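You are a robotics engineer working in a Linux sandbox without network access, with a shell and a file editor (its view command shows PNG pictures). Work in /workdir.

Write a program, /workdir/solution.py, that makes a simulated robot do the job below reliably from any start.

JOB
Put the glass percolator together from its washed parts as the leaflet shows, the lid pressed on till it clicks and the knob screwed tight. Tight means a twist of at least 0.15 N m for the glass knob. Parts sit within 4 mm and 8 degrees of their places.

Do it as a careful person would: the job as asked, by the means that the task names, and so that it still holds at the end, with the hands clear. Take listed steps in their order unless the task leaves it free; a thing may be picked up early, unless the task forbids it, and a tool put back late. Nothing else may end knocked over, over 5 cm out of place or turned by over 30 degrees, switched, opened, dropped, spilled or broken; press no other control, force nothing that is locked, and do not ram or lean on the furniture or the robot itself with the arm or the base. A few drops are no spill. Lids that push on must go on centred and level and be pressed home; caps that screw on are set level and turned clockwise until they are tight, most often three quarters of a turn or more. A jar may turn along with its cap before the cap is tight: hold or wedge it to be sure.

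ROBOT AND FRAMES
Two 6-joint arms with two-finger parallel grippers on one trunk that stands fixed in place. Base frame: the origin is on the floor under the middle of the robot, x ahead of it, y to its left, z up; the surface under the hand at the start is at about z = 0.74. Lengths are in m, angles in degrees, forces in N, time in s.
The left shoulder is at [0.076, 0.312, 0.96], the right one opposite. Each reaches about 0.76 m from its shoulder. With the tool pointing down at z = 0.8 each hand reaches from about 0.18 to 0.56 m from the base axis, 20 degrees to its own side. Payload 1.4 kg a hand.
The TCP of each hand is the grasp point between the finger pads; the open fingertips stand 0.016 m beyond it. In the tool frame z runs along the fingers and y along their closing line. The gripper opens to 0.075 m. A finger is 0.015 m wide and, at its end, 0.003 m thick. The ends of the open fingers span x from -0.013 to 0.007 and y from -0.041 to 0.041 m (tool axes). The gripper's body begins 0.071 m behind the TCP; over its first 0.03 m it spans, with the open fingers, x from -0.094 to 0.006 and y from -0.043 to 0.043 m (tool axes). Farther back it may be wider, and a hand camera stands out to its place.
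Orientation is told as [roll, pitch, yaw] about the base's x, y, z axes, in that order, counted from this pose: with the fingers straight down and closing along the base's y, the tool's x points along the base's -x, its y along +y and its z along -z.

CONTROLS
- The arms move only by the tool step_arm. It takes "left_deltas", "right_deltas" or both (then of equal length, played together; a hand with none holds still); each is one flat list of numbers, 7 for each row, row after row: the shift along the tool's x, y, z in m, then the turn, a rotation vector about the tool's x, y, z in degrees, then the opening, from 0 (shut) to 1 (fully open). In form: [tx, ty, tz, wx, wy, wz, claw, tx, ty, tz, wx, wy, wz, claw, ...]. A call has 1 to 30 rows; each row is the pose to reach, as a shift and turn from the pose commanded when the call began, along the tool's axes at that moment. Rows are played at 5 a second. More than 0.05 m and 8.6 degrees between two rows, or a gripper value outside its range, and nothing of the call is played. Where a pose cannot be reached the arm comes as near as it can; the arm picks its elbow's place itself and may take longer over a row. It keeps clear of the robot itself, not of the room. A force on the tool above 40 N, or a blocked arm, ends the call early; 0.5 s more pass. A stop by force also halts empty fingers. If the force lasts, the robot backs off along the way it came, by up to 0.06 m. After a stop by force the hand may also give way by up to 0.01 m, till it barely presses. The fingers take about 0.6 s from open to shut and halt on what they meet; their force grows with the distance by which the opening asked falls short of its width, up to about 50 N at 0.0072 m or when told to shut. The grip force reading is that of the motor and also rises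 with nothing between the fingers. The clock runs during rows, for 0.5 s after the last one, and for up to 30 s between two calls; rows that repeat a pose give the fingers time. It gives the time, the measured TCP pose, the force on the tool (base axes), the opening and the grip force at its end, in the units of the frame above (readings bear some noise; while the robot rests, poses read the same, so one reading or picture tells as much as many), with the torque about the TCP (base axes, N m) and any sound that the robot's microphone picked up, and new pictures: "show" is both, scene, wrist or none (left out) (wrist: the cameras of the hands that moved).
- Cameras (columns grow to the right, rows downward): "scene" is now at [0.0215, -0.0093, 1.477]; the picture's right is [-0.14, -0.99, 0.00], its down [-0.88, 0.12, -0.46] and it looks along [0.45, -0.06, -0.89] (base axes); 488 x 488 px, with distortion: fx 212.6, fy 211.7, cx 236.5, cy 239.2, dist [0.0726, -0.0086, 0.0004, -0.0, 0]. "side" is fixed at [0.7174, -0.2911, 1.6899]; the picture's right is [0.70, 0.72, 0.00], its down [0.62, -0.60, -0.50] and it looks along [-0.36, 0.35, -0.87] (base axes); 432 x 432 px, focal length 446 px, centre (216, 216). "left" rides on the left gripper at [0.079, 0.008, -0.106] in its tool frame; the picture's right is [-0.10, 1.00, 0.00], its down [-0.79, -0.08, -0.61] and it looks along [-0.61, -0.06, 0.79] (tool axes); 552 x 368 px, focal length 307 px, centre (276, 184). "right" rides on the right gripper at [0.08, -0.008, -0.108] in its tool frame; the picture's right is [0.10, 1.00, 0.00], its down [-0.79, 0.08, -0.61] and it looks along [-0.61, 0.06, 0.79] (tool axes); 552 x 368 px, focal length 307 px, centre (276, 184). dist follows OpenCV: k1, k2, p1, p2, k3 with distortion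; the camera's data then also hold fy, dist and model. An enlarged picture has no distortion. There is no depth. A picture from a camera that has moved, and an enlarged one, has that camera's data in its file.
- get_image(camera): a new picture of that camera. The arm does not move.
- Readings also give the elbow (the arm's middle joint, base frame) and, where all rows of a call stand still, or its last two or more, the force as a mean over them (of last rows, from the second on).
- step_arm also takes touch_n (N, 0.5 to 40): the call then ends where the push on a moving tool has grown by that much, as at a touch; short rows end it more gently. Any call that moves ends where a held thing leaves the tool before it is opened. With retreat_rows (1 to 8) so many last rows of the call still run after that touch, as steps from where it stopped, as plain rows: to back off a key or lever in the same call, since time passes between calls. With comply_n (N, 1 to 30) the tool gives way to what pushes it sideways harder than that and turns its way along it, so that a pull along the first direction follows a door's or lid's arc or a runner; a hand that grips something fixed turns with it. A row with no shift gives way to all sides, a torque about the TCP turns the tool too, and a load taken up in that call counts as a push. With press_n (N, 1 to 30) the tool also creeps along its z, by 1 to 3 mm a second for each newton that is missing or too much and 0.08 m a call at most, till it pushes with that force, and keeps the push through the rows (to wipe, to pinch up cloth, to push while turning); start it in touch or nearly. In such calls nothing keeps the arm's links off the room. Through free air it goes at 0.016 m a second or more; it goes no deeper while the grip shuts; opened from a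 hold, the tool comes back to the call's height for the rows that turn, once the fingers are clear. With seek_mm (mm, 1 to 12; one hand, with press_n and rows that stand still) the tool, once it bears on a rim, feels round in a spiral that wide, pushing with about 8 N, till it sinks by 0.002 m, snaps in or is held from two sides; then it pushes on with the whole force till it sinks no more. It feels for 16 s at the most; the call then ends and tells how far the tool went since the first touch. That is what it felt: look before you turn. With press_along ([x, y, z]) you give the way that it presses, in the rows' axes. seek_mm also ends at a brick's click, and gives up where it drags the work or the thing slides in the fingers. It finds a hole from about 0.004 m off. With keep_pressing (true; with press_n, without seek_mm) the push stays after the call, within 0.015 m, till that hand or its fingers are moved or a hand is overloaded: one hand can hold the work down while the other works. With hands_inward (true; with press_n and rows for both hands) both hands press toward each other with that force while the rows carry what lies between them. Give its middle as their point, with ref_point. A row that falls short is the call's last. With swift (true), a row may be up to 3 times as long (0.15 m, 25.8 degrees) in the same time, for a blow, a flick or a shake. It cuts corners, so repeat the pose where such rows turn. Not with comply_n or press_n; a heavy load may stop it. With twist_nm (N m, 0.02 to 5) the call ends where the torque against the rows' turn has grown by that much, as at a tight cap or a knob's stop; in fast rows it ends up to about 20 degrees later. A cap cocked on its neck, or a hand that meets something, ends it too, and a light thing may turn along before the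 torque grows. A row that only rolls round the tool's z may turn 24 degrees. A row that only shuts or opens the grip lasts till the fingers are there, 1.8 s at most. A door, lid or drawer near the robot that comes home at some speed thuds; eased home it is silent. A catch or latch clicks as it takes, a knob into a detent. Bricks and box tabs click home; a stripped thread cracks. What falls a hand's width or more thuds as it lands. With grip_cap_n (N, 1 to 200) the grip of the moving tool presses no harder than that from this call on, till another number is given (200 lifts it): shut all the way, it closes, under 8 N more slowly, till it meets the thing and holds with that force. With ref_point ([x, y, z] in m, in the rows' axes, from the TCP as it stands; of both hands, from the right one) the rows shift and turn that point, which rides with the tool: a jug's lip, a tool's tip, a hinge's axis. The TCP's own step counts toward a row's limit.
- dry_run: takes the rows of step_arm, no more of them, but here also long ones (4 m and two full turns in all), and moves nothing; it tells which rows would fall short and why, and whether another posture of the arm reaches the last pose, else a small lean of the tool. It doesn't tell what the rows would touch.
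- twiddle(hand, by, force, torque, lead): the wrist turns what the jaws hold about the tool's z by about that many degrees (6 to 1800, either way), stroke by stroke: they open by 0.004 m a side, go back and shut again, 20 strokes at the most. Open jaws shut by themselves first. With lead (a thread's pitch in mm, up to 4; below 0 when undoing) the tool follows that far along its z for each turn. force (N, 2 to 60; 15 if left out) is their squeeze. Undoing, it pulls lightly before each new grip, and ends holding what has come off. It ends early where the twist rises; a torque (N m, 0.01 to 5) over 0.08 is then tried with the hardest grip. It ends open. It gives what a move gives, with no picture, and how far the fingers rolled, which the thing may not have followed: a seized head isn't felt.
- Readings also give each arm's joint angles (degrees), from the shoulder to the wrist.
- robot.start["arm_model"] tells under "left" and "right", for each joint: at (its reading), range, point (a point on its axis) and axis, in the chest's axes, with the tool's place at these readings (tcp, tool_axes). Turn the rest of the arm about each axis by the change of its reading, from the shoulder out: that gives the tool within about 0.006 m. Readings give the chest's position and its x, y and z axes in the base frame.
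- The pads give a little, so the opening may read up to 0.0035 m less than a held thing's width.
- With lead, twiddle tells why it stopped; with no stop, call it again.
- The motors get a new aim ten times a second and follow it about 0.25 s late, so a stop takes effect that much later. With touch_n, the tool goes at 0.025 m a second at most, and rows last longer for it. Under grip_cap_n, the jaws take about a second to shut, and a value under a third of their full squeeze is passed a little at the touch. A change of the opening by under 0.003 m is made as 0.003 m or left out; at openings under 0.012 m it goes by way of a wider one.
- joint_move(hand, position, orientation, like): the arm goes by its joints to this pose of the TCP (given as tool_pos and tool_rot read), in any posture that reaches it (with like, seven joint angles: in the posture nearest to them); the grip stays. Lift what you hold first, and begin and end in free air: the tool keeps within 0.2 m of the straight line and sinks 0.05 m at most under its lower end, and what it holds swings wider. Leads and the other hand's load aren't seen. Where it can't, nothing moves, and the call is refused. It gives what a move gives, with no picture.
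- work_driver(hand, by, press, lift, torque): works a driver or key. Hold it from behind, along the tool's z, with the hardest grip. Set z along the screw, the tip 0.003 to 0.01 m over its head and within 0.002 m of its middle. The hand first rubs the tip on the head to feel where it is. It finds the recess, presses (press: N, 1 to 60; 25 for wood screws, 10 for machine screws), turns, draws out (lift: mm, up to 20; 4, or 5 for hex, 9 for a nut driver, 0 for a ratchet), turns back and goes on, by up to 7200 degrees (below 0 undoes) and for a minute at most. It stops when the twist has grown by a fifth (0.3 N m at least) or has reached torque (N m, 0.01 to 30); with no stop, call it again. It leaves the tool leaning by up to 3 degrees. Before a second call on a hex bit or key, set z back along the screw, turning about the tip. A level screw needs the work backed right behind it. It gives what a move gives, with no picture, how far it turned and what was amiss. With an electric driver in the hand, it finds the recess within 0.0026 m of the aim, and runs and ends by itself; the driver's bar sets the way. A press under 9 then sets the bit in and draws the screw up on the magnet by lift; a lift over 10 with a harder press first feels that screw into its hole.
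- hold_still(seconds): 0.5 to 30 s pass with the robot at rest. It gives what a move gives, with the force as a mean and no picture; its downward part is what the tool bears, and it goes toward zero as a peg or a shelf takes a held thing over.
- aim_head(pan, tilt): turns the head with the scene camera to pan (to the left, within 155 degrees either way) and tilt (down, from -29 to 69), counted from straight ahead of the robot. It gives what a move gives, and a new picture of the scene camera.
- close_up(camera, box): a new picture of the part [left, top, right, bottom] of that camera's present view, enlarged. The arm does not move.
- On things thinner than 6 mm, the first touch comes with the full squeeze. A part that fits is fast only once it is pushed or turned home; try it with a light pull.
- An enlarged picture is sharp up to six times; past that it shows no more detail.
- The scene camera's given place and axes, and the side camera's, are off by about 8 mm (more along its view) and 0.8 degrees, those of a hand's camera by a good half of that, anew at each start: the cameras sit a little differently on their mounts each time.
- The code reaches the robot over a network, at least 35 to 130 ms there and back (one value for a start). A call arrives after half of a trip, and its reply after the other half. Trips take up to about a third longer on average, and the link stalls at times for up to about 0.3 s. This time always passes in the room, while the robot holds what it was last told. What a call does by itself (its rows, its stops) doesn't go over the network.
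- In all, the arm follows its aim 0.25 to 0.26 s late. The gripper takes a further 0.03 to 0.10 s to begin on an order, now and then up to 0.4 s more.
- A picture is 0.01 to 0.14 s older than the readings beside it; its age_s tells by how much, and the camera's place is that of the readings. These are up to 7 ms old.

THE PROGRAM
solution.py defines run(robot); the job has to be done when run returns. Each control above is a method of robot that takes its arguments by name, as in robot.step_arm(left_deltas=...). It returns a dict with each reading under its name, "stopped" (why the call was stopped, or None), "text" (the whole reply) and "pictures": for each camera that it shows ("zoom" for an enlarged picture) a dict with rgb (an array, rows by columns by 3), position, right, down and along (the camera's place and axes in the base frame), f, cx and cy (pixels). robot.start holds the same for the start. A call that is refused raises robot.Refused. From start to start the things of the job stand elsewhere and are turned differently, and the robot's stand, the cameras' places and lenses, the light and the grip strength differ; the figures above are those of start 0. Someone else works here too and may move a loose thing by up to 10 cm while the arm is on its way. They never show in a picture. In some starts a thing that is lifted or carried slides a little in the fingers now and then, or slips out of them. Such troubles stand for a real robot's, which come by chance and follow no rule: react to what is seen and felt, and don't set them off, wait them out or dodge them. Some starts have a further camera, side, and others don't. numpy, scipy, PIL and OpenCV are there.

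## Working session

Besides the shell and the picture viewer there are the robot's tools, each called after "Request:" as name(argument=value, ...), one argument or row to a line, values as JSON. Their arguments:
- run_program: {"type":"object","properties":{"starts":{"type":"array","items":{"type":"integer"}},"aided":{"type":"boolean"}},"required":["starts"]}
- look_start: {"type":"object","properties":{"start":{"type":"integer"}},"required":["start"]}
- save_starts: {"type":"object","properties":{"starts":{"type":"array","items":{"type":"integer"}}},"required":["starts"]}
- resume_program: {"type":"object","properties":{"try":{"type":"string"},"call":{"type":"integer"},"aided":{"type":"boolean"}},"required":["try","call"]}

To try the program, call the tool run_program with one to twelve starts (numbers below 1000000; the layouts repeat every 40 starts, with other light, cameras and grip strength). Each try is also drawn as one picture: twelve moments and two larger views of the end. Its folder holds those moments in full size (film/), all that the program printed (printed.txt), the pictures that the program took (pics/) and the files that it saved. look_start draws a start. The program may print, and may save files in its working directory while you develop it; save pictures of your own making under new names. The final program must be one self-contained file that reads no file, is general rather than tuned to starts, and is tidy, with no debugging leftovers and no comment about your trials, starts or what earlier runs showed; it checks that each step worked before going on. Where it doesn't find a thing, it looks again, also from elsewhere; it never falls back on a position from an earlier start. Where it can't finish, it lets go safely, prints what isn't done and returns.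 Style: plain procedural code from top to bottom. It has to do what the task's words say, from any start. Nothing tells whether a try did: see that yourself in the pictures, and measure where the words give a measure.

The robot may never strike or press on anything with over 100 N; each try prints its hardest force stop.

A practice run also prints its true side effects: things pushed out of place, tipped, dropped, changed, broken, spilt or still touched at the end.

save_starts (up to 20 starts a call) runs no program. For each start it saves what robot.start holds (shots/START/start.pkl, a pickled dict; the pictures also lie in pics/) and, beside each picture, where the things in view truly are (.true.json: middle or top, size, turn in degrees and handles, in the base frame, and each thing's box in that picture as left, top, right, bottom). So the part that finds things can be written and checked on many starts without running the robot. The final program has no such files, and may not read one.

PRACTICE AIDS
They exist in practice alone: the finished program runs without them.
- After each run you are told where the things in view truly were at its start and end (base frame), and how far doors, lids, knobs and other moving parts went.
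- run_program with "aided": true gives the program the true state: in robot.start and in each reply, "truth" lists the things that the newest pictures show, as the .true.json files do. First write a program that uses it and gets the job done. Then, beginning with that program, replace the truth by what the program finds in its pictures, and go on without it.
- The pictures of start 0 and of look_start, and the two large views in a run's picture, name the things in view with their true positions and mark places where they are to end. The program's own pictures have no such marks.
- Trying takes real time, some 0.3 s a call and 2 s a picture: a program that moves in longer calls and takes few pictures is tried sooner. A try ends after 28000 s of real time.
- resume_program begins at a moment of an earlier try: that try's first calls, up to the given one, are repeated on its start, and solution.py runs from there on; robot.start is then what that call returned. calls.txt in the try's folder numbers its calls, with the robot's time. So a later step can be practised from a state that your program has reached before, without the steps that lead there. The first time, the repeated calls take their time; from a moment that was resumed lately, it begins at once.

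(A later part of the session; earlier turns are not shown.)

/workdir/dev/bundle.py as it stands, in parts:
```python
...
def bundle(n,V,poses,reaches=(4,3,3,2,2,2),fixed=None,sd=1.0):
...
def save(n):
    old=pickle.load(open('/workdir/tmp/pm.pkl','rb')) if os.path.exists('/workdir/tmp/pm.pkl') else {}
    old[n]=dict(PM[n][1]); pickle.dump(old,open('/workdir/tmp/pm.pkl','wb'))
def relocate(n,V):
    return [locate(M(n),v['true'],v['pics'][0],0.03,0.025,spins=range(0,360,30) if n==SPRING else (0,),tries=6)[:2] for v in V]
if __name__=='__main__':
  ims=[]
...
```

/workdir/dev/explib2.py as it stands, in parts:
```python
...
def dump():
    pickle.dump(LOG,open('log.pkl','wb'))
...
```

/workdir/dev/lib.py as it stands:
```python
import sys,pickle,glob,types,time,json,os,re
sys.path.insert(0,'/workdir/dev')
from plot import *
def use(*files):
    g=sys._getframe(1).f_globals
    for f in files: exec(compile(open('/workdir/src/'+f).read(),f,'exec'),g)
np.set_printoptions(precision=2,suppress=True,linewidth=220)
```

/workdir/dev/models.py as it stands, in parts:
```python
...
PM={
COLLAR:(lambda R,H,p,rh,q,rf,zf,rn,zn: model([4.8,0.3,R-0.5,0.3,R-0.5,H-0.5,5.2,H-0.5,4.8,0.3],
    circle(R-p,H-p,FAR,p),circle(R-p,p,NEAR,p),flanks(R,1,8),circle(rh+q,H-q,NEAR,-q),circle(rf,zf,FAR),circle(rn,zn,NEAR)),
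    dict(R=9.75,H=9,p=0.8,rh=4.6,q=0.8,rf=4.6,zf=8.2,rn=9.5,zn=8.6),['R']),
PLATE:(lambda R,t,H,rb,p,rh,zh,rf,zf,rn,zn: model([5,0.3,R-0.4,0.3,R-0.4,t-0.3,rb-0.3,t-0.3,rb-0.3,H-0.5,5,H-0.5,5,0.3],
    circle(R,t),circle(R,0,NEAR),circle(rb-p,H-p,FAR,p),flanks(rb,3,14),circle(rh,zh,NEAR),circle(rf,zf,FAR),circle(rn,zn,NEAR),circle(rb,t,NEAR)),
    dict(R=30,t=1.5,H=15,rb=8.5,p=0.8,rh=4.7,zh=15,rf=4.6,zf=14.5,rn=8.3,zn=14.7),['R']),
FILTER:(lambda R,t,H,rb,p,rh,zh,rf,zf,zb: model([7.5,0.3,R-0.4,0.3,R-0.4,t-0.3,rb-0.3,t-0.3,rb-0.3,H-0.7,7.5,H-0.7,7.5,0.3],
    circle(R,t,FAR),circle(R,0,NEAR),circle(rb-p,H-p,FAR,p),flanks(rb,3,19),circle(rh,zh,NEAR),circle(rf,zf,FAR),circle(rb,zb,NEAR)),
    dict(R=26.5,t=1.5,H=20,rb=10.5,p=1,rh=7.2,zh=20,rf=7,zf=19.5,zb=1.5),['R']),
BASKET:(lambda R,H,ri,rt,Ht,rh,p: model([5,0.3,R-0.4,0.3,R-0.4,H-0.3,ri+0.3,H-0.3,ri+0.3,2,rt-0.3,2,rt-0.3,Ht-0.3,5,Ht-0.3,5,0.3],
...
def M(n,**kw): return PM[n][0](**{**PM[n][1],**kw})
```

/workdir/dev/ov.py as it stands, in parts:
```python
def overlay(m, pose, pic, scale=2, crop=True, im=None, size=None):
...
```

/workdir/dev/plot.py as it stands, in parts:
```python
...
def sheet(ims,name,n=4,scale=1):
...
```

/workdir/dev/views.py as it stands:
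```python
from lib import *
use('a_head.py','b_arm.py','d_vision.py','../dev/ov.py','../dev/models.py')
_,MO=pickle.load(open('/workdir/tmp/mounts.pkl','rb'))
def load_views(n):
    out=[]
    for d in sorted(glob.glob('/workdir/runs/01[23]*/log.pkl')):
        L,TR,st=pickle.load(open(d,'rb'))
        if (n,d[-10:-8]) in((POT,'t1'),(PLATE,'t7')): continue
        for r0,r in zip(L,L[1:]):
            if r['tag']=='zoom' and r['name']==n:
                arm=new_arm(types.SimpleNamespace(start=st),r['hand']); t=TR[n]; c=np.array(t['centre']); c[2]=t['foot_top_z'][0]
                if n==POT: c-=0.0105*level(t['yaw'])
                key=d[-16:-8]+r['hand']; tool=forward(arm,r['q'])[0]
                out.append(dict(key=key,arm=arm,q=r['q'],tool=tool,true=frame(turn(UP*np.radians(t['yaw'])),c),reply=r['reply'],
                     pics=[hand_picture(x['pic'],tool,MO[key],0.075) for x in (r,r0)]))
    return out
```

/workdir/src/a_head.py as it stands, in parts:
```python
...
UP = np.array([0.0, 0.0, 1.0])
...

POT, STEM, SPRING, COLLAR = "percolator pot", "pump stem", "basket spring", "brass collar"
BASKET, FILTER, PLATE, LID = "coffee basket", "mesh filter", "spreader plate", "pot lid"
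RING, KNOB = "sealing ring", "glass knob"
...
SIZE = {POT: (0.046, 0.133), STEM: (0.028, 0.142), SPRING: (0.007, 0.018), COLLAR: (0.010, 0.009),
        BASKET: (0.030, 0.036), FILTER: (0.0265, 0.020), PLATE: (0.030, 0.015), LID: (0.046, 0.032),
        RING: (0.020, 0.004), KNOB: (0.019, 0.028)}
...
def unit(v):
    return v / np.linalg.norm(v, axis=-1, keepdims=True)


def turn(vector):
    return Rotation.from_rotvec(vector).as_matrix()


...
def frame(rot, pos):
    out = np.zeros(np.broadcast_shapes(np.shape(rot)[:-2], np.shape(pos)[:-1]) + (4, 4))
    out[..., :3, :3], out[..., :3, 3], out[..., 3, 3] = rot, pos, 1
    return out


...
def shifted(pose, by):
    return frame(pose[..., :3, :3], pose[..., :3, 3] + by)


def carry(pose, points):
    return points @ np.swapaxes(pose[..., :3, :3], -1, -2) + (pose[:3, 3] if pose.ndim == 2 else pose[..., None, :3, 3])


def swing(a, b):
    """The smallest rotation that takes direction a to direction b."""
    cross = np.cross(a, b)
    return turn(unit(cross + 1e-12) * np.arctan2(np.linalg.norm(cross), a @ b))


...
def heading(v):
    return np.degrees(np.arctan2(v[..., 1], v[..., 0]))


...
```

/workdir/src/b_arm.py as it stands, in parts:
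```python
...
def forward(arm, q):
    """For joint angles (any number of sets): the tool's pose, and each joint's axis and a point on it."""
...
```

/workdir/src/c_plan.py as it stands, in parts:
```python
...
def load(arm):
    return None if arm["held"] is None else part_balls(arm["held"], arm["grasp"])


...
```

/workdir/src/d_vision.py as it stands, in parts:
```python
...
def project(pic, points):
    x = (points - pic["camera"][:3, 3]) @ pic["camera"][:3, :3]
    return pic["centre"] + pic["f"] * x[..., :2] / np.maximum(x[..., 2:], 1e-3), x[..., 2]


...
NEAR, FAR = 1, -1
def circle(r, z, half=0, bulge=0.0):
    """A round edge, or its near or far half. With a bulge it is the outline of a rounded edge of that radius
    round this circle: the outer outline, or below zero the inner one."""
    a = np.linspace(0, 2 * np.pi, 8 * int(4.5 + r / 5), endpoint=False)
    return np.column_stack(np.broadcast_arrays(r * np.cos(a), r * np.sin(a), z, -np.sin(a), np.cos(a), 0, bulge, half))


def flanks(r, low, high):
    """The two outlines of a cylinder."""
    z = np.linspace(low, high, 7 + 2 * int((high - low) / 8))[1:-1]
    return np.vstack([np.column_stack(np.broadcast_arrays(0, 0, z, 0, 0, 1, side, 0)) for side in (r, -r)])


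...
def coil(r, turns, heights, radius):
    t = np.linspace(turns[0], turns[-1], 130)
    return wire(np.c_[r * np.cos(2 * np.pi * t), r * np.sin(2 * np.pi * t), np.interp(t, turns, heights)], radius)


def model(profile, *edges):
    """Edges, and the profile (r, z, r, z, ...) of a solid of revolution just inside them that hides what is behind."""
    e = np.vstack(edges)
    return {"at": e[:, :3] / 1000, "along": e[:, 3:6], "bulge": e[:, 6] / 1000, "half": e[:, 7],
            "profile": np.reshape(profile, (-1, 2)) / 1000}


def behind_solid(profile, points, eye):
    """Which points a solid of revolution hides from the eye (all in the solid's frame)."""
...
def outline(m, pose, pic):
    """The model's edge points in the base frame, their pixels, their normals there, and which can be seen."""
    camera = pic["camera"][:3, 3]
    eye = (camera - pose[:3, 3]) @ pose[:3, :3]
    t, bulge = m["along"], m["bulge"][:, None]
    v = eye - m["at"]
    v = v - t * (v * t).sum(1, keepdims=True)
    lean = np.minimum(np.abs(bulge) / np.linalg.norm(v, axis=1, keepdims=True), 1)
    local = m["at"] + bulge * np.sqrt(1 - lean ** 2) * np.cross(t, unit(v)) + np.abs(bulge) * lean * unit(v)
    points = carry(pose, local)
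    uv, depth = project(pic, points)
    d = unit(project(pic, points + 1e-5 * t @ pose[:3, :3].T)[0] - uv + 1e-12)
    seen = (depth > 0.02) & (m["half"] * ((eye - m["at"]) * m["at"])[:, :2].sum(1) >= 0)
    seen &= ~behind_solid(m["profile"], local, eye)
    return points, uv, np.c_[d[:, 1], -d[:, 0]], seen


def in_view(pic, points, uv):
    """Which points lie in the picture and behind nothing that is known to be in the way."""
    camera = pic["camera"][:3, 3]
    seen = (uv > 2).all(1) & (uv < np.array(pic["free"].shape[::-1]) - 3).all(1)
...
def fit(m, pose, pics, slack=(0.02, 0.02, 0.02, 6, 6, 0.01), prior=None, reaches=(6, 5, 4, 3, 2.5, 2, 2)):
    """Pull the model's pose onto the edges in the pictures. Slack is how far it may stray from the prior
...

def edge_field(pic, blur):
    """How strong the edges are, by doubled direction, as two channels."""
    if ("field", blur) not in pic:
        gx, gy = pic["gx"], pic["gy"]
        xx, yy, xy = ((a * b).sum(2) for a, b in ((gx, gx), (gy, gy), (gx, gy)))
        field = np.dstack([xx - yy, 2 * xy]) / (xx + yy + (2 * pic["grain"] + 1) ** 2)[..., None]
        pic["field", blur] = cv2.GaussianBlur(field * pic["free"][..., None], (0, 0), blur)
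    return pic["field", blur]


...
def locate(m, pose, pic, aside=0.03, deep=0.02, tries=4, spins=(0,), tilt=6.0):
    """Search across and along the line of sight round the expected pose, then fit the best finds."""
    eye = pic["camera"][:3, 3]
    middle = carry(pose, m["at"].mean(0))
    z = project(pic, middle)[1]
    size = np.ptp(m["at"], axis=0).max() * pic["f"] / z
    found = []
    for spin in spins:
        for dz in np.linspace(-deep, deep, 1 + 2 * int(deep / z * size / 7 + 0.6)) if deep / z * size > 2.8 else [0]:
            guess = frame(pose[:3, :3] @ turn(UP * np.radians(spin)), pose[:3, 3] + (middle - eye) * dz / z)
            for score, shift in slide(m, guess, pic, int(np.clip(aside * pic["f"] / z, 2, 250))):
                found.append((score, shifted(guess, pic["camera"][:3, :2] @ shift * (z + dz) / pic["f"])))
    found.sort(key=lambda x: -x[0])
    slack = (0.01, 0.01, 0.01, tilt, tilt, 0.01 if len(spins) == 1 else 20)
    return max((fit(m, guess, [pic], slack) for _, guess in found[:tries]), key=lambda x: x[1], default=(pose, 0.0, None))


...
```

View /workdir/tmp/a.png

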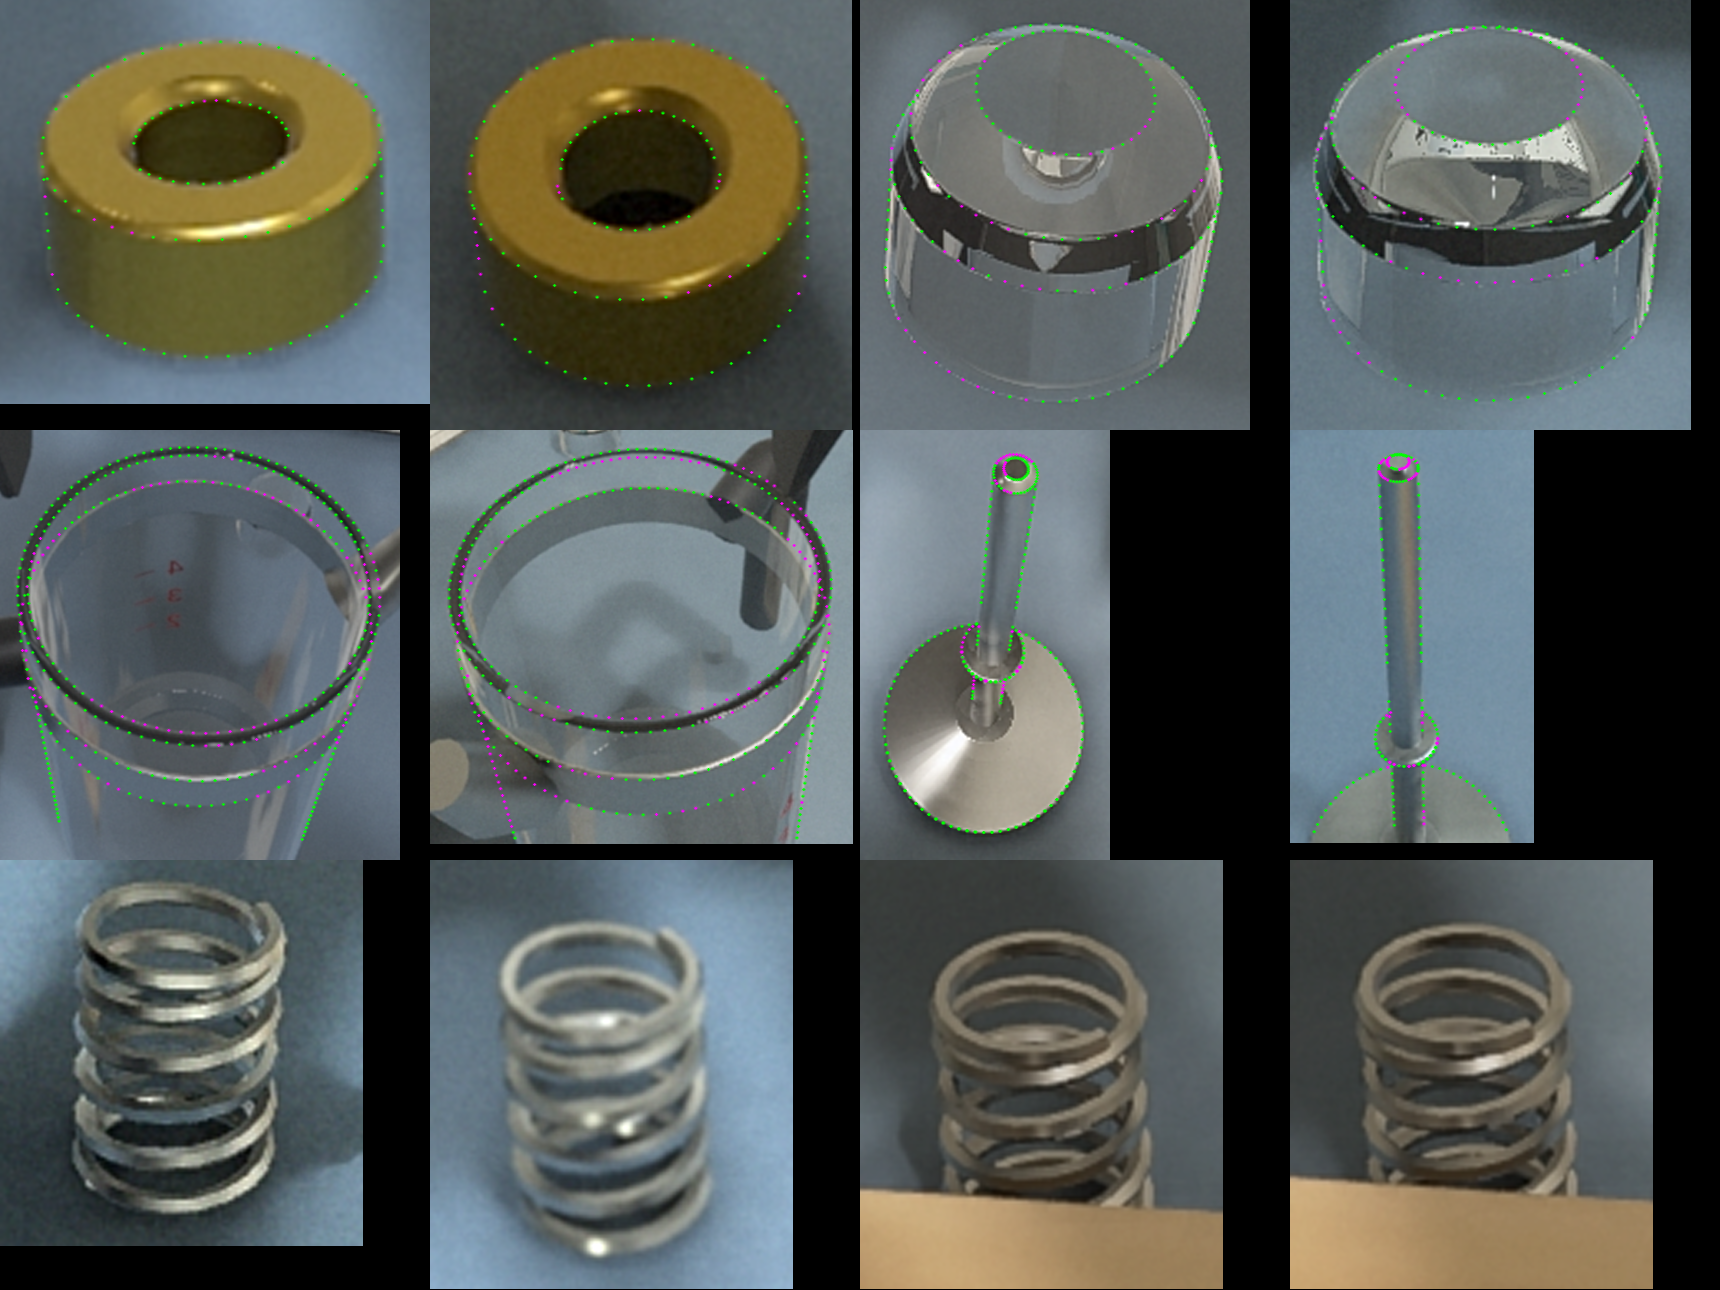

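```bash
cd /workdir; python3 - <<'E'
import re,pickle
s=open('dev/models.py').read()
s=s.replace("circle(R,t),circle(R,0,NEAR),circle(rb-p","circle(R,t),circle(rb-p").replace("rn=8.3,zn=14.7),['R'])","rn=8.3,zn=14.7),['R','t'])")
s=s.replace("circle(R,t,FAR),circle(R,0,NEAR),circle(rb-p,H-p,FAR,p),flanks(rb,3,19)","circle(R,t,FAR),circle(R,t0,NEAR),circle(rb-p,H-p,FAR,p),flanks(rb,3,19)").replace("rh,zh,rf,zf,zb: model([7.5","rh,zh,rf,zf,zb,t0: model([7.5").replace("zb=1.5),['R'])","zb=1.5,t0=1),['R','t'])")
a=s.index('POT:('); b=s.index('}\nif os')
s=s[:a]+'''POT:(lambda R,z,ri,zi,rb,z1,z0,rw,rc,z2,z3: model([rb-1,z0+0.3,rb-1,z1-0.3],
    circle(R,z),circle(ri,zi),circle(rb,z1,NEAR),circle(rb,z0,NEAR),circle(rc,z2,FAR),circle(rc,z3,FAR),flanks(rw,8,100)),
    dict(R=44,z=130,ri=41.8,zi=130,rb=45,z1=115.5,z0=102.5,rw=44,rc=45,z2=115.5,z3=102.5),['rb','z']),
STEM:(lambda R,t,r,H,zc,rt,rf,zf,t0: model([0,0.3,R-0.4,0.3,R-0.4,t-0.3,7,13,r-0.3,13,r-0.3,zf-1.7,rf-0.3,zf-1.7,rf-0.3,zf-0.3,r-0.3,zf-0.3,r-0.3,zc-0.2,rt-0.2,H-0.2,0,H-0.2],
    circle(R,t,FAR),circle(R,t0,NEAR),flanks(r,16,54),flanks(r,60,139),circle(r,zc),circle(rt,H),circle(rf,zf)),
    dict(R=28,t=3,t0=3,r=3.85,H=142,zc=140.2,rt=2.1,rf=7.5,zf=57),['R','H']),
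SPRING:(lambda r,w,N,t1,z1,t2,z2,z0,a: model([],coil(r,a+np.array([0,t1,t2,N-t2,N-t1,N]),[z0,z1,z2,18-z2,18-z1,18-z0],w)),
    dict(r=6.1,w=0.62,N=5.5,t1=0.5,z1=1.2,t2=1,z2=2.6,z0=0.6,a=0),['z0','t1','t2','a']),
'''+s[b:]
open('dev/models.py','w').write(s)
P=pickle.load(open('tmp/pm.pkl','rb'))
for n in ('percolator pot','pump stem'): P.pop(n)
for n,keys,d in (('spreader plate','t H zh zf zn',1.28),('mesh filter','t H zh zf zb',1.35)):
    for k in keys.split(): P[n][k]+=d
pickle.dump(P,open('tmp/pm.pkl','wb'))
E
cat > dev/b2.py <<'E'
from bundle import *
ims=[]
V=load_views(SPRING); res=[]
sel=[v for v in V if 't1' not in v['key']][::2]
for N in (5,5.25,5.5,5.75,6,6.25):
    m=M(SPRING,N=N); out=[locate(m,v['true'],v['pics'][0],0.03,0.025,spins=range(0,360,30),tries=8) for v in sel]
    res.append((np.mean([o[1] for o in out]),N)); print(N,res[-1][0].round(3),[int(heading((v['true'][:3,:3].T@o[0][:3,:3])[:,0])) for v,o in zip(sel,out)],flush=True)
PM[SPRING][1]['N']=max(res)[1]
for n in (SPRING,POT,STEM,PLATE,FILTER):
    V=load_views(n); poses=[p for p,s in relocate(n,V)]
    sc=bundle(n,V,poses,(4,3,3,2,2,2))
    poses=[p for p,s in relocate(n,V)]
    sc=bundle(n,V,poses,(3,2,2,2)); save(n)
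    pickle.dump(list(zip(poses,sc)),open(f'/workdir/tmp/poses_{n}.pkl','wb'))
    o=np.argsort(-sc)
    if n in (SPRING,POT): ims+=[overlay(M(n),poses[i],V[i]['pics'][0],size=430) for i in (o[1],o[len(o)//2],o[-1])]
sheet(ims,'/workdir/tmp/a.png',6)
E
time python3 dev/b2.py
```

```text
5 0.346 [179, 18, 55, 152, 85, -155]
5.25 0.36 [-175, -176, 33, 178, -154, 25]
5.5 0.381 [92, 112, 30, 152, -153, 68]
5.75 0.354 [81, 120, -1, 27, 179, 29]
6 0.324 [33, 150, 121, -91, 115, 152]
6.25 0.324 [150, 120, 32, 178, -179, -178]
basket spring 0.368 r=6.14 w=0.64 N=5.49 t1=0.50 z1=0.98 t2=1.00 z2=2.54 z0=0.60 a=0.00
basket spring 0.377 r=6.13 w=0.66 N=5.51 t1=0.50 z1=0.83 t2=1.00 z2=2.51 z0=0.60 a=0.00
percolator pot 0.671 R=43.73 z=130.00 ri=41.10 zi=129.25 rb=45.00 z1=116.27 z0=103.11 rw=44.11 rc=45.16 z2=114.14 z3=103.41
percolator pot 0.662 R=43.72 z=130.00 ri=41.08 zi=129.24 rb=45.00 z1=116.33 z0=103.15 rw=44.12 rc=45.16 z2=114.19 z3=104.00
pump stem 0.592 R=28.00 t=2.47 t0=3.03 r=3.88 H=142.00 zc=140.30 rt=2.18 rf=7.48 zf=56.60
pump stem 0.594 R=28.00 t=2.09 t0=2.85 r=3.87 H=142.00 zc=140.33 rt=2.17 rf=7.47 zf=56.54
spreader plate 0.752 R=30.00 t=1.50 H=15.46 rb=8.99 p=2.02 rh=4.63 zh=14.90 rf=4.61 zf=14.89 rn=8.32 zn=15.01
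spreader plate 0.752 R=30.00 t=1.50 H=15.47 rb=8.99 p=2.06 rh=4.63 zh=14.89 rf=4.61 zf=14.88 rn=8.32 zn=14.99
mesh filter 0.922 R=26.50 t=1.50 H=19.37 rb=10.39 p=0.68 rh=7.05 zh=19.86 rf=7.13 zf=19.61 zb=1.88 t0=1.50
mesh filter 0.922 R=26.50 t=1.50 H=19.37 rb=10.39 p=0.66 rh=7.05 zh=19.88 rf=7.13 zf=19.62 zb=1.90 t0=1.53
real	1m29.520s
user	1m28.921s
sys	0m2.425s
```

View /workdir/tmp/a.png

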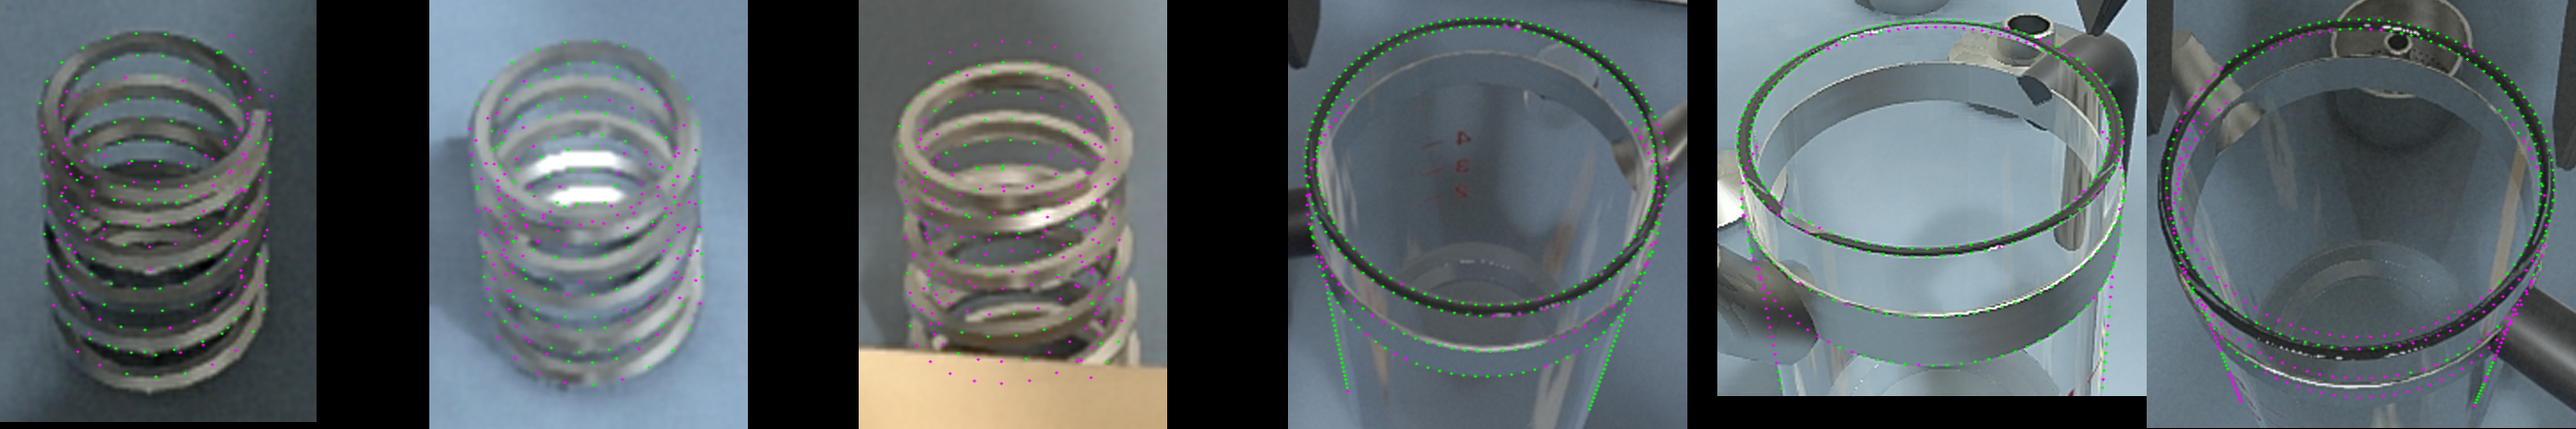

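```bash
cd /workdir; python3 - <<'E'
s=open('src/d_vision.py').read()
s=s.replace('''    seen &= ~behind_solid(m["profile"], local, eye)
    return points''','''    seen &= ~behind_solid(m["profile"], local, eye)
    if not len(m["profile"]):
        # A bare wire: its nearer runs hide the farther ones.
        spine, near = project(pic, carry(pose, m["at"][:len(uv) // 2]))
        width = 1.25 * m["bulge"][0] * pic["f"] / near
        seen &= ~((((uv[:, None] - spine) ** 2).sum(2) < width ** 2) & (near < depth[:, None] - 0.0008)).any(1)
    return points''')
s=s.replace("t = np.linspace(turns[0], turns[-1], 130)","t = np.linspace(turns[0], turns[-1], 180)")
s=s.replace('''def edge_field(pic, blur):''','''def polish(m, found, pics, slack, prior):
    """Fit again from poses that look much alike, to get out of a fit to the wrong one of two close edges."""
    pivot = m["at"].mean(0)
    radius = np.linalg.norm(m["at"] - pivot, axis=1).mean()
    for _ in range(3):
        pose = found[0]
        middle = carry(pose, pivot)
        sight = middle - pics[0]["camera"][:3, 3]
        pixel = np.linalg.norm(sight) / pics[0]["f"]
        across = unit(np.cross(sight, pose[:3, 2]))
        guesses = []
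        for sign in (-1, 1):
            rot = turn(across * sign * min(4 * pixel / radius, np.radians(slack[3])))
            guesses += [frame(rot @ pose[:3, :3], middle + rot @ (pose[:3, 3] - middle)),
                        shifted(pose, sight * sign * 3 * pixel / radius), shifted(pose, pose[:3, 2] * sign * 5 * pixel)]
        best = max((fit(m, guess, pics, slack, prior, (4, 3, 2, 2)) for guess in guesses), key=lambda x: x[1])
        if best[1] < found[1] + 0.02:
            break
        found = best
    return found


def edge_field(pic, blur):''')
s=s.replace('''    return max((fit(m, guess, [pic], slack) for _, guess in found[:tries]), key=lambda x: x[1], default=(pose, 0.0, None))
''','''    best = max((fit(m, guess, [pic], slack) for _, guess in found[:tries]), key=lambda x: x[1], default=(pose, 0.0, None))
    if best[1] < 0.15:
        return best
    return polish(m, best, [pic], slack, frame(swing(best[0][:3, 2], pose[:3, 2]) @ best[0][:3, :3], best[0][:3, 3]))
''')
open('src/d_vision.py','w').write(s)
s=open('dev/models.py').read()
s=s.replace("model([rb-1,z0+0.3,rb-1,z1-0.3]","model([45.6,z0+1.5,45.6,z1-2.5]")
s=s.replace("circle(rb,z1,NEAR),circle(rb,z0,NEAR)","circle(rb,z1,NEAR),circle(rb,z0,NEAR)").replace("model([45.6,z0+1.5,45.6,z1-2.5]","model([45.6,z0+0.5,45.6,z1-1]").replace("model([45.6,z0+0.5,45.6,z1-1]","model([44.9,z0+1.5,44.9,z1-2.5]")
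s=s.replace("rc=45,z2=115.5,z3=102.5),['rb','z'])","rc=44.3,z2=115.5,z3=102.5),['rb','z'])").replace("model([44.9,z0+1.5,44.9,z1-2.5]","model([rb-0.2,z0+1.5,rb-0.2,z1-2]")
open('dev/models.py','w').write(s)
import pickle
P=pickle.load(open('tmp/pm.pkl','rb')); P['percolator pot'].update(rc=44.3,z2=116,z3=103); pickle.dump(P,open('tmp/pm.pkl','wb'))
E
cat > dev/b3.py <<'E'
from bundle import *
V=load_views(SPRING); sel=[v for v in V if 't1l' not in v['key'] and 't1r' not in v['key']]
old=pickle.load(open(f'/workdir/tmp/poses_{SPRING}.pkl','rb')); old=[o for o,v in zip(old,V) if any(v is x for x in sel)]
for N in (5,5.5,6):
  row=[]
  for a in range(0,360,30):
    m=M(SPRING,N=N,a=a/360,z1=1.2,z2=2.6); sc=[]
    for v,(p,s) in list(zip(sel,old))[::2]:
        g=frame(swing(UP,p[:3,2])@v['true'][:3,:3],p[:3,3])
        sc.append(max(fit(m,shifted(g,UP*dz),[v['pics'][0]],(0.01,0.01,0.01,4,4,0.01),reaches=(4,3,2,2))[1] for dz in (-0.002,-0.001,0,0.001,0.002)))
    row.append(np.mean(sc))
  print(N,np.array(row),flush=True)
E
time python3 dev/b3.py
```

```text
5 [0.44 0.43 0.43 0.43 0.42 0.43 0.44 0.44 0.44 0.45 0.45 0.44]
5.5 [0.45 0.46 0.46 0.47 0.48 0.48 0.49 0.48 0.48 0.46 0.45 0.45]
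6 [0.43 0.42 0.43 0.42 0.42 0.42 0.42 0.43 0.42 0.42 0.42 0.43]
real	0m20.320s
user	0m20.310s
sys	0m0.186s
```

```bash
cd /workdir; cat > dev/b3.py <<'E'
from bundle import *
V=load_views(SPRING); sel=[v for v in V if 't1l' not in v['key'] and 't1r' not in v['key']]
old=pickle.load(open(f'/workdir/tmp/poses_{SPRING}.pkl','rb')); old=[o for o,v in zip(old,V) if any(v is x for x in sel)]
PM[SPRING][1].update(N=5.5,a=0.5,z1=1.2,z2=2.6)
poses=[]
for v,(p,s) in zip(sel,old):
    g=frame(swing(UP,p[:3,2])@v['true'][:3,:3],p[:3,3])
    poses.append(max((fit(M(SPRING),shifted(g,UP*dz),[v['pics'][0]],(0.01,0.01,0.01,4,4,0.01),reaches=(4,3,2,2)) for dz in np.arange(-0.004,0.0041,0.001)),key=lambda x:x[1])[0])
sc=bundle(SPRING,sel,poses,(3,3,3,2,2,2,2),fixed=['t1','t2','a'])
print(sc,[int(heading((v['true'][:3,:3].T@o[:3,:3])[:,0])) for v,o in zip(sel,poses)]); save(SPRING)
o=np.argsort([v['pics'][0]['camera'][2,3] for v in sel])
sheet([overlay(M(SPRING),poses[i],sel[i]['pics'][0],size=700) for i in o[[0,1,2,5]]],'/workdir/tmp/a.png',4)
E
time python3 dev/b3.py
```

```text
basket spring 0.501 r=6.13 w=0.67 N=5.44 t1=0.50 z1=0.89 t2=1.00 z2=2.54 z0=0.96 a=0.50
[0.53 0.52 0.47 0.54 0.5  0.53 0.51 0.52 0.55 0.52 0.54 0.42 0.44 0.46 0.45] [-22, -32, 36, -2, -14, -10, 58, 18, 12, 13, 60, 20, 6, -33, -17]
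real	0m5.530s
user	0m5.497s
sys	0m0.226s
```

View /workdir/tmp/a.png

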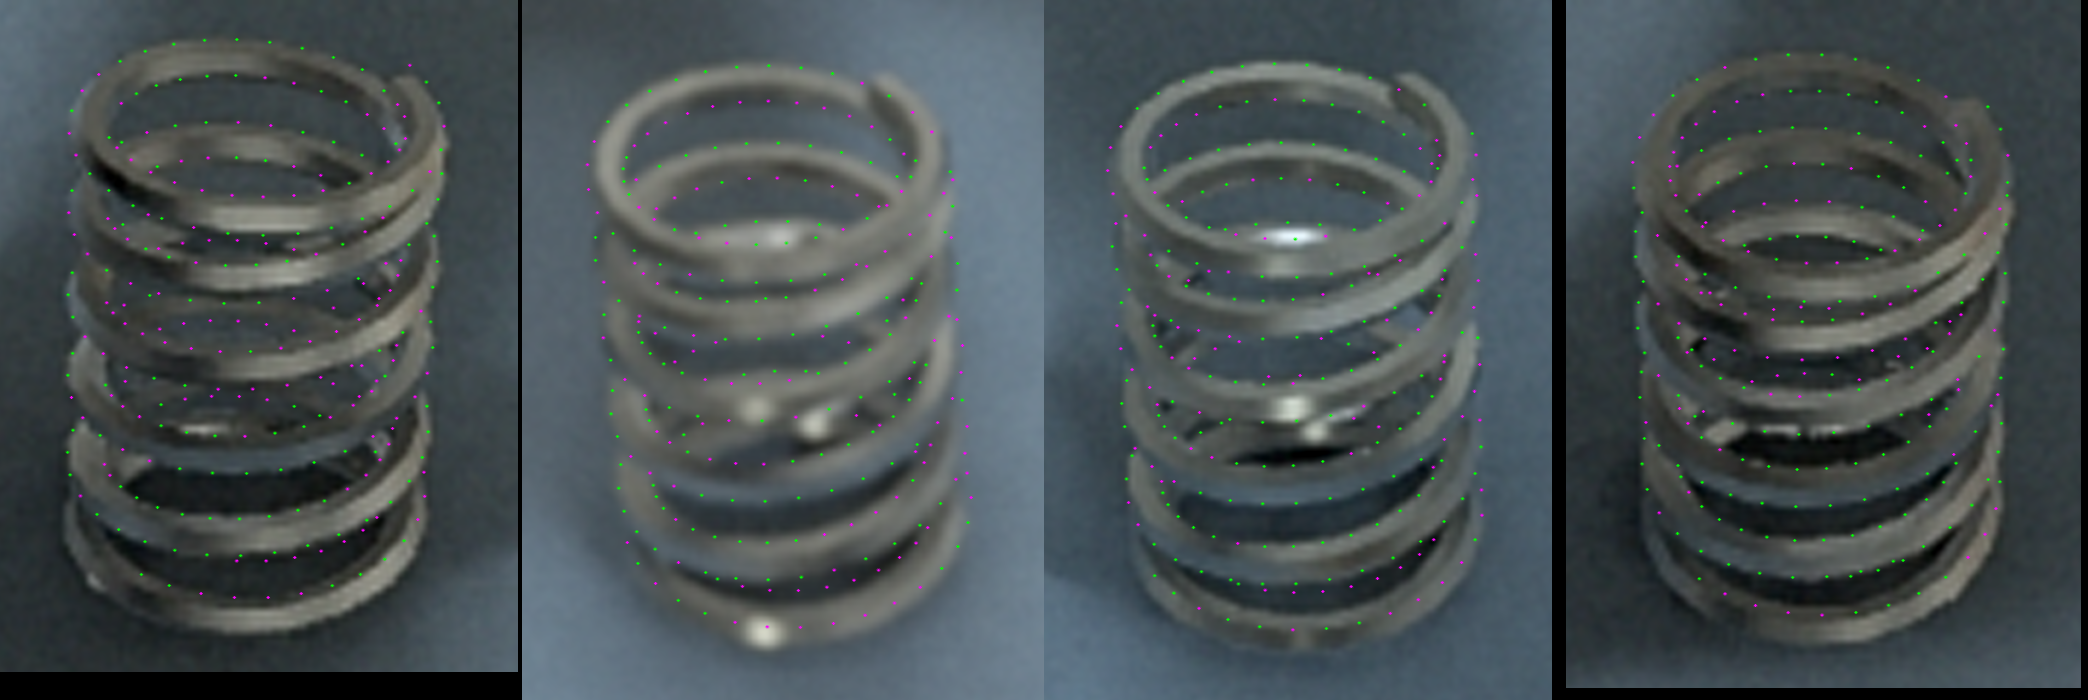

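```bash
cd /workdir; python3 - <<'E'
s=open('dev/models.py').read()
a=s.index('SPRING:('); b=s.index('}\nif os')
s=s[:a]+'''SPRING:(lambda r,w,N,t1,z1,z2,zb: model([],coil(r,np.array([0,t1,N-t1,N]),[zb,z1,z2,z2+z1-zb],w)),
    dict(r=6.1,w=0.62,N=6,t1=0.6,z1=0.8,z2=18.2,zb=0.6),['r','zb']),
'''+s[b:]
open('dev/models.py','w').write(s)
import pickle
P=pickle.load(open('tmp/pm.pkl','rb')); P.pop('basket spring'); pickle.dump(P,open('tmp/pm.pkl','wb'))
s=open('dev/b3.py').read()
s=s.replace("PM[SPRING][1].update(N=5.5,a=0.5,z1=1.2,z2=2.6)\n","").replace(",fixed=['t1','t2','a']","").replace("np.arange(-0.004,0.0041,0.001)","np.arange(-0.005,0.0041,0.0007)")
open('dev/b3.py','w').write(s)
E
time python3 dev/b3.py; python3 dev/b3.py
```

```text
basket spring 0.508 r=6.10 w=0.67 N=6.00 t1=0.69 z1=0.58 z2=17.66 zb=0.60
[0.53 0.55 0.5  0.53 0.51 0.53 0.54 0.5  0.56 0.55 0.57 0.45 0.4  0.47 0.44] [-3, -8, -10, 17, 11, 6, 6, 15, -9, 1, 1, 4, 4, -2, -11]
basket spring 0.513 r=6.10 w=0.67 N=6.03 t1=0.72 z1=0.55 z2=17.60 zb=0.60
[0.53 0.52 0.49 0.56 0.52 0.54 0.55 0.52 0.54 0.56 0.57 0.45 0.41 0.48 0.46] [1, -1, -6, 10, 8, 0, 4, 33, -15, -2, 1, -3, -4, -1, -1]
real	0m6.141s
user	0m6.128s
sys	0m0.213s
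```

View /workdir/tmp/a.png

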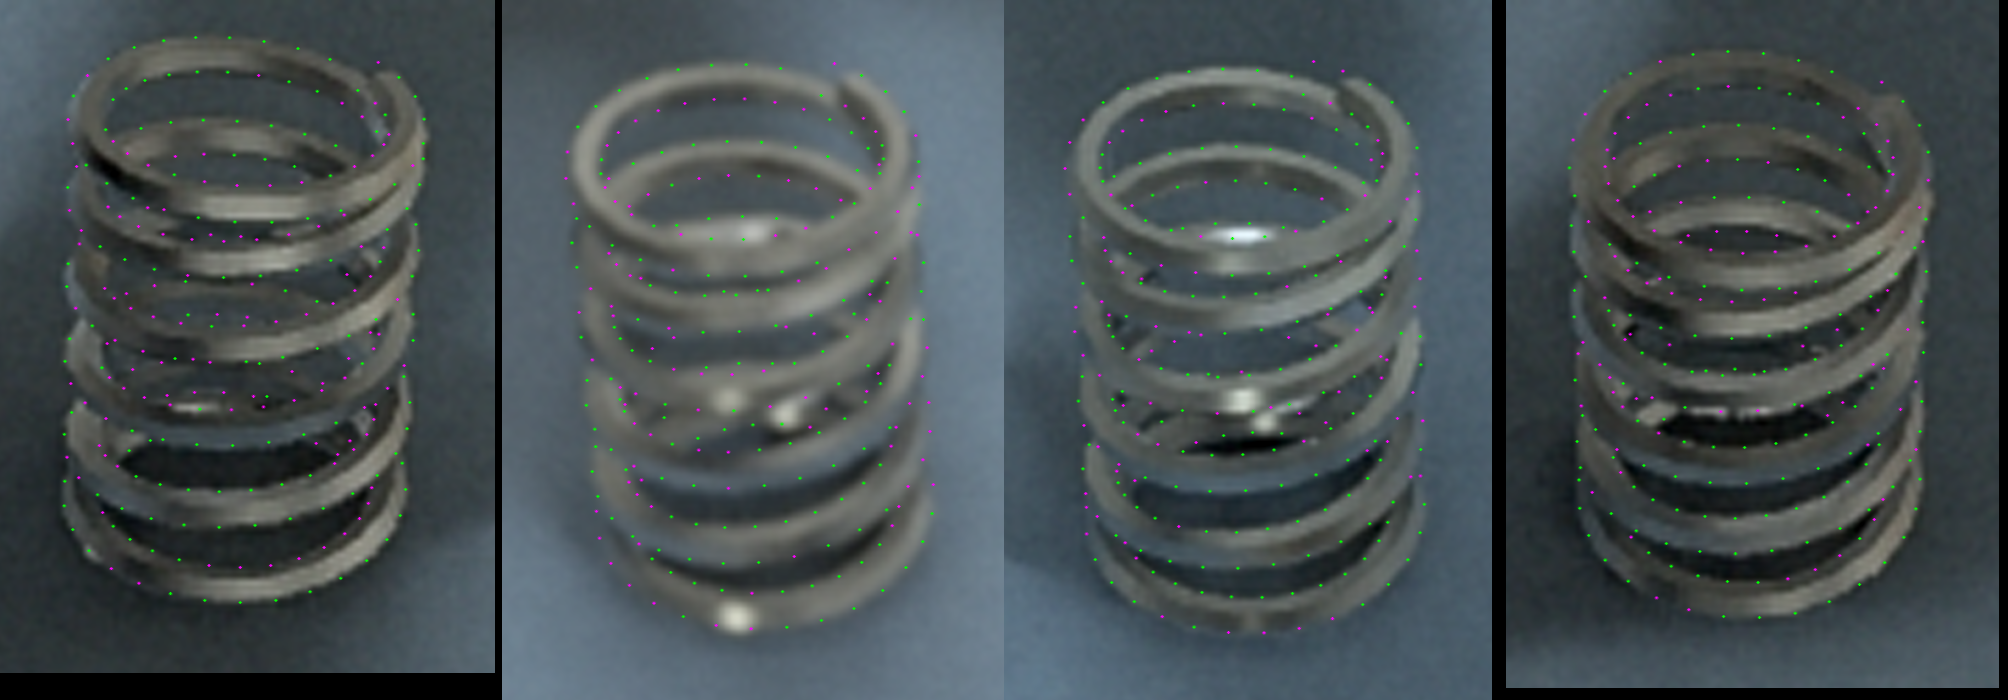

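```bash
cd /workdir; cat > dev/kcal0.py <<'E'
from bundle import *
OBS=[]
for n in PM:
    V=load_views(n); out=relocate(n,V)
    if n==POT:
        sc=bundle(n,V,[p for p,s in out],(3,2,2,2)); save(n); out=relocate(n,V)
    print(n,np.sort([s for p,s in out])[[0,1,2,len(out)//2,-1]],flush=True)
    for v,(p,s) in zip(V,out):
        OBS.append(dict(n=n,key=v['key'],q=v['q'],tool=v['tool'],cam=v['pics'][0]['camera'],meas=p,true=v['true'],score=s,arm={k:x for k,x in v['arm'].items() if k not in('robot','reply')},mid=M(n)['at'].mean(0),F=v['reply']))
pickle.dump(OBS,open('/workdir/tmp/obs.pkl','wb'))
E
time python3 dev/kcal0.py
cat > dev/kcal.py <<'E'
from lib import *
use('a_head.py','b_arm.py')
from scipy.optimize import least_squares
O=[o for o in pickle.load(open('/workdir/tmp/obs.pkl','rb')) if o['score']>0.42]
keys=sorted({o['key'] for o in O}); names=list(SIZE)
G={k:[o for o in O if o['key']==k] for k in keys}
for k,g in G.items():
    g[0]['Q']=np.array([o['q'] for o in g]); T=np.array([np.linalg.inv(o['tool']) for o in g])
    g[0]['loc']=T@np.array([o['meas'] for o in g]); g[0]['eye']=(T@np.array([o['cam'] for o in g]))[:,:3,3]
    pose,ax,pt=forward(g[0]['arm'],g[0]['Q'])
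    # gravity moments: masses at elbow, wrist, hand
    hand=carry(pose,np.array([[-0.044,0,-0.11]]))[:,0]; m=[(pt[:,2],1.5,2),(pt[:,3],1.0,3),(pt[:,4],0.4,4),(hand,0.8,6)]
    g[0]['tau']=np.array([sum(w*9.81*(np.cross(p-pt[:,j],-UP)*ax[:,j]).sum(1) for p,w,upto in m if j<upto) for j in range(6)]).T
def run(per,common,show=False):
    NP={'joint':6,'toolrot':3,'toolpos':3,'flex':4,'gain':6,'basepos':3,'baserot':2}
    sd={'joint':2,'toolrot':2,'toolpos':3,'flex':0.3,'gain':0.02,'basepos':3,'baserot':1}
    n1=sum(NP[p] for p in per); n0=sum(NP[p] for p in common)
    def split(v,kinds):
        out={};i=0
        for p in kinds: out[p]=v[i:i+NP[p]]; i+=NP[p]
        return out
    def res(v,raw=False):
        sc=v[:10]; dz=v[10:20]; C=split(v[20:20+n0],common); out=[sc/3,dz/1.0]+[C[p]/sd[p]/3 for p in C]; R=[]
        for i,(k,g) in enumerate(G.items()):
            P=split(v[20+n0+i*n1:20+n0+(i+1)*n1],per); out+=[P[p]/sd[p] for p in P]
            get=lambda p: P.get(p,np.zeros(NP[p]))+C.get(p,0)
            a=g[0]; q=a['Q']+get('joint')+get('gain')*(a['Q']-[0,45,85,30,90,0]); f=get('flex'); q=q+a['tau']*np.r_[0,f[0],f[1],f[2]*5,f[3]*5,0]
            T=frame(turn(np.radians(np.r_[get('baserot'),0])),get('basepos')/1000)@forward(a['arm'],q)[0]@frame(turn(np.radians(get('toolrot'))),get('toolpos')/1000)
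            idx=[names.index(o['n']) for o in g]; mid=np.array([o['mid'] for o in g]); s=1+sc[idx]/100
            c=(a['loc'][:,:3,:3]@mid[...,None])[...,0]+a['loc'][:,:3,3]; c=a['eye']+(c-a['eye'])*s[:,None]
            w=(T[:,:3,:3]@c[...,None])[...,0]+T[:,:3,3]; tr=np.array([o['true'][:3,3] for o in g])+UP*(mid[:,2]*s+dz[idx]/1000)[:,None]
            ax=(T[:,:3,:3]@a['loc'][:,:3,2:3])[...,0]
            r=np.c_[(w-tr)*1000,np.degrees(ax[:,:2])]; R.append(r); out.append((r/[1.2,1.2,1,0.6,0.6]).ravel())
        return np.vstack(R) if raw else np.concatenate(out)
    r=least_squares(res,np.zeros(20+n0+n1*len(G)),loss='soft_l1',max_nfev=12); R=res(r.x,True)
    print(per,common,'cost',round(r.cost),'mad',1.48*np.median(np.abs(R),0),flush=True)
    if show:
        print('scale%',dict(zip([n.split()[-1] for n in names],r.x[:10].round(2).tolist()))); print('dz',r.x[10:20]); print('common',r.x[20:20+n0]); X=r.x[20+n0:].reshape(len(G),-1); print(X[:8]); print(X.mean(0),X.std(0))
        N=np.array([o['n'] for g in G.values() for o in g])
        for n in names: print(n,np.median(R[N==n],0),1.48*np.median(np.abs(R[N==n]-np.median(R[N==n],0)),0))
if __name__=='__main__':
    run(['joint'],[]); run(['joint'],['flex']); run(['toolrot','toolpos'],['flex']); run(['joint','toolrot','toolpos'],['flex']); run(['joint','gain'],['flex']); run(['joint','flex'],['flex'],True)
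E
time python3 dev/kcal.py
```

```text
brass collar [0.63 0.68 0.69 0.77 0.86]
spreader plate [0.63 0.65 0.69 0.76 0.84]
mesh filter [0.8  0.84 0.9  0.93 0.95]
coffee basket [0.63 0.68 0.69 0.77 0.84]
pot lid [0.61 0.62 0.62 0.72 0.79]
sealing ring [0.81 0.82 0.83 0.89 0.93]
glass knob [0.46 0.47 0.49 0.61 0.68]
percolator pot 0.622 R=43.74 z=130.00 ri=41.09 zi=129.22 rb=45.00 z1=116.27 z0=103.11 rw=44.15 rc=44.22 z2=115.26 z3=101.33
percolator pot [0.55 0.56 0.58 0.63 0.68]
pump stem [0.28 0.41 0.47 0.65 0.73]
basket spring [0.4  0.4  0.42 0.53 0.56]
['joint'] [] cost 1173 mad [1.63 3.8  2.04 0.61 0.47]
['joint'] ['flex'] cost 1258 mad [1.75 3.91 1.86 0.83 0.68]
['toolrot', 'toolpos'] ['flex'] cost 1300 mad [2.17 3.63 2.09 0.51 0.58]
['joint', 'toolrot', 'toolpos'] ['flex'] cost 1259 mad [1.75 3.93 2.23 0.54 0.64]
['joint', 'gain'] ['flex'] cost 1894 mad [1.96 2.06 3.1  1.34 1.55]
['joint', 'flex'] ['flex'] cost 1083 mad [1.42 3.64 1.58 0.5  0.5 ]
scale% {'pot': 1.92, 'stem': 0.57, 'spring': -3.17, 'collar': 1.45, 'basket': 0.04, 'filter': 0.26, 'plate': -0.38, 'lid': -0.26, 'ring': -0.05, 'knob': -0.04}
dz [ 0.74  0.9  -1.22 -0.09  0.27 -0.79 -1.06  0.78  1.15 -0.57]
common [0.03 0.06 0.2  0.13]
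[[-1.4   1.76 -0.45  2.89  0.49 -0.94 -0.03 -0.34  0.19 -0.36]
 [ 0.28 -1.65 -0.   -1.58  0.22 -2.52  0.    0.29 -0.17 -0.  ]
 [-0.31 -1.21 -0.25 -0.17 -0.65 -0.08  0.05  0.12 -0.14  0.08]
 [ 1.37 -2.99  0.65 -2.66  1.68 -0.62  0.08  0.34 -0.3   0.34]
 [-0.75 -0.55 -0.06  0.55 -0.92 -0.55  0.1  -0.18  0.2  -0.06]
 [-0.25 -1.27  0.28 -0.38  0.01  0.04  0.09  0.01 -0.14  0.06]
 [-0.27  1.25 -1.64  0.69  1.66 -1.55 -0.08  0.2  -0.03  0.14]
 [-1.21  0.54 -1.51  1.32 -1.57 -1.08 -0.02  0.17 -0.04  0.16]]
[-0.22  0.27 -0.7   0.62  0.58 -0.98  0.   -0.   -0.    0.  ] [0.72 1.51 0.78 1.48 1.16 1.3  0.06 0.22 0.15 0.2 ]
percolator pot [-0.27 -0.59  0.17 -0.25  0.24] [1.27 3.8  2.27 0.49 0.62]
pump stem [-0.8   0.9   0.34 -0.18  0.06] [1.67 3.57 2.3  0.53 0.72]
basket spring [-1.17  5.    0.53  0.34 -0.23] [1.07 3.22 2.97 0.54 0.29]
brass collar [-0.83  1.26 -0.24  1.16 -0.33] [1.61 2.49 1.67 0.96 0.41]
coffee basket [-0.11 -0.83  0.01  0.05  0.23] [0.75 3.65 1.44 0.4  0.31]
mesh filter [ 0.1  -3.31 -0.05  0.1   0.26] [1.72 4.23 2.29 0.13 0.56]
spreader plate [-0.2   0.69 -0.25 -0.36  0.11] [1.13 2.98 0.99 0.65 0.26]
pot lid [-1.01 -1.04  0.37  0.05  0.35] [2.59 2.32 0.9  0.4  0.72]
sealing ring [-0.09  0.33  0.24 -0.06 -0.11] [1.12 2.19 1.17 0.53 0.4 ]
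glass knob [-0.49 -1.41 -0.05  0.21  0.2 ] [1.26 4.45 1.2  0.67 0.58]
real	1m20.373s
user	1m18.822s
sys	0m2.169s

real	0m54.200s
user	1m1.338s
sys	0m0.129s
```

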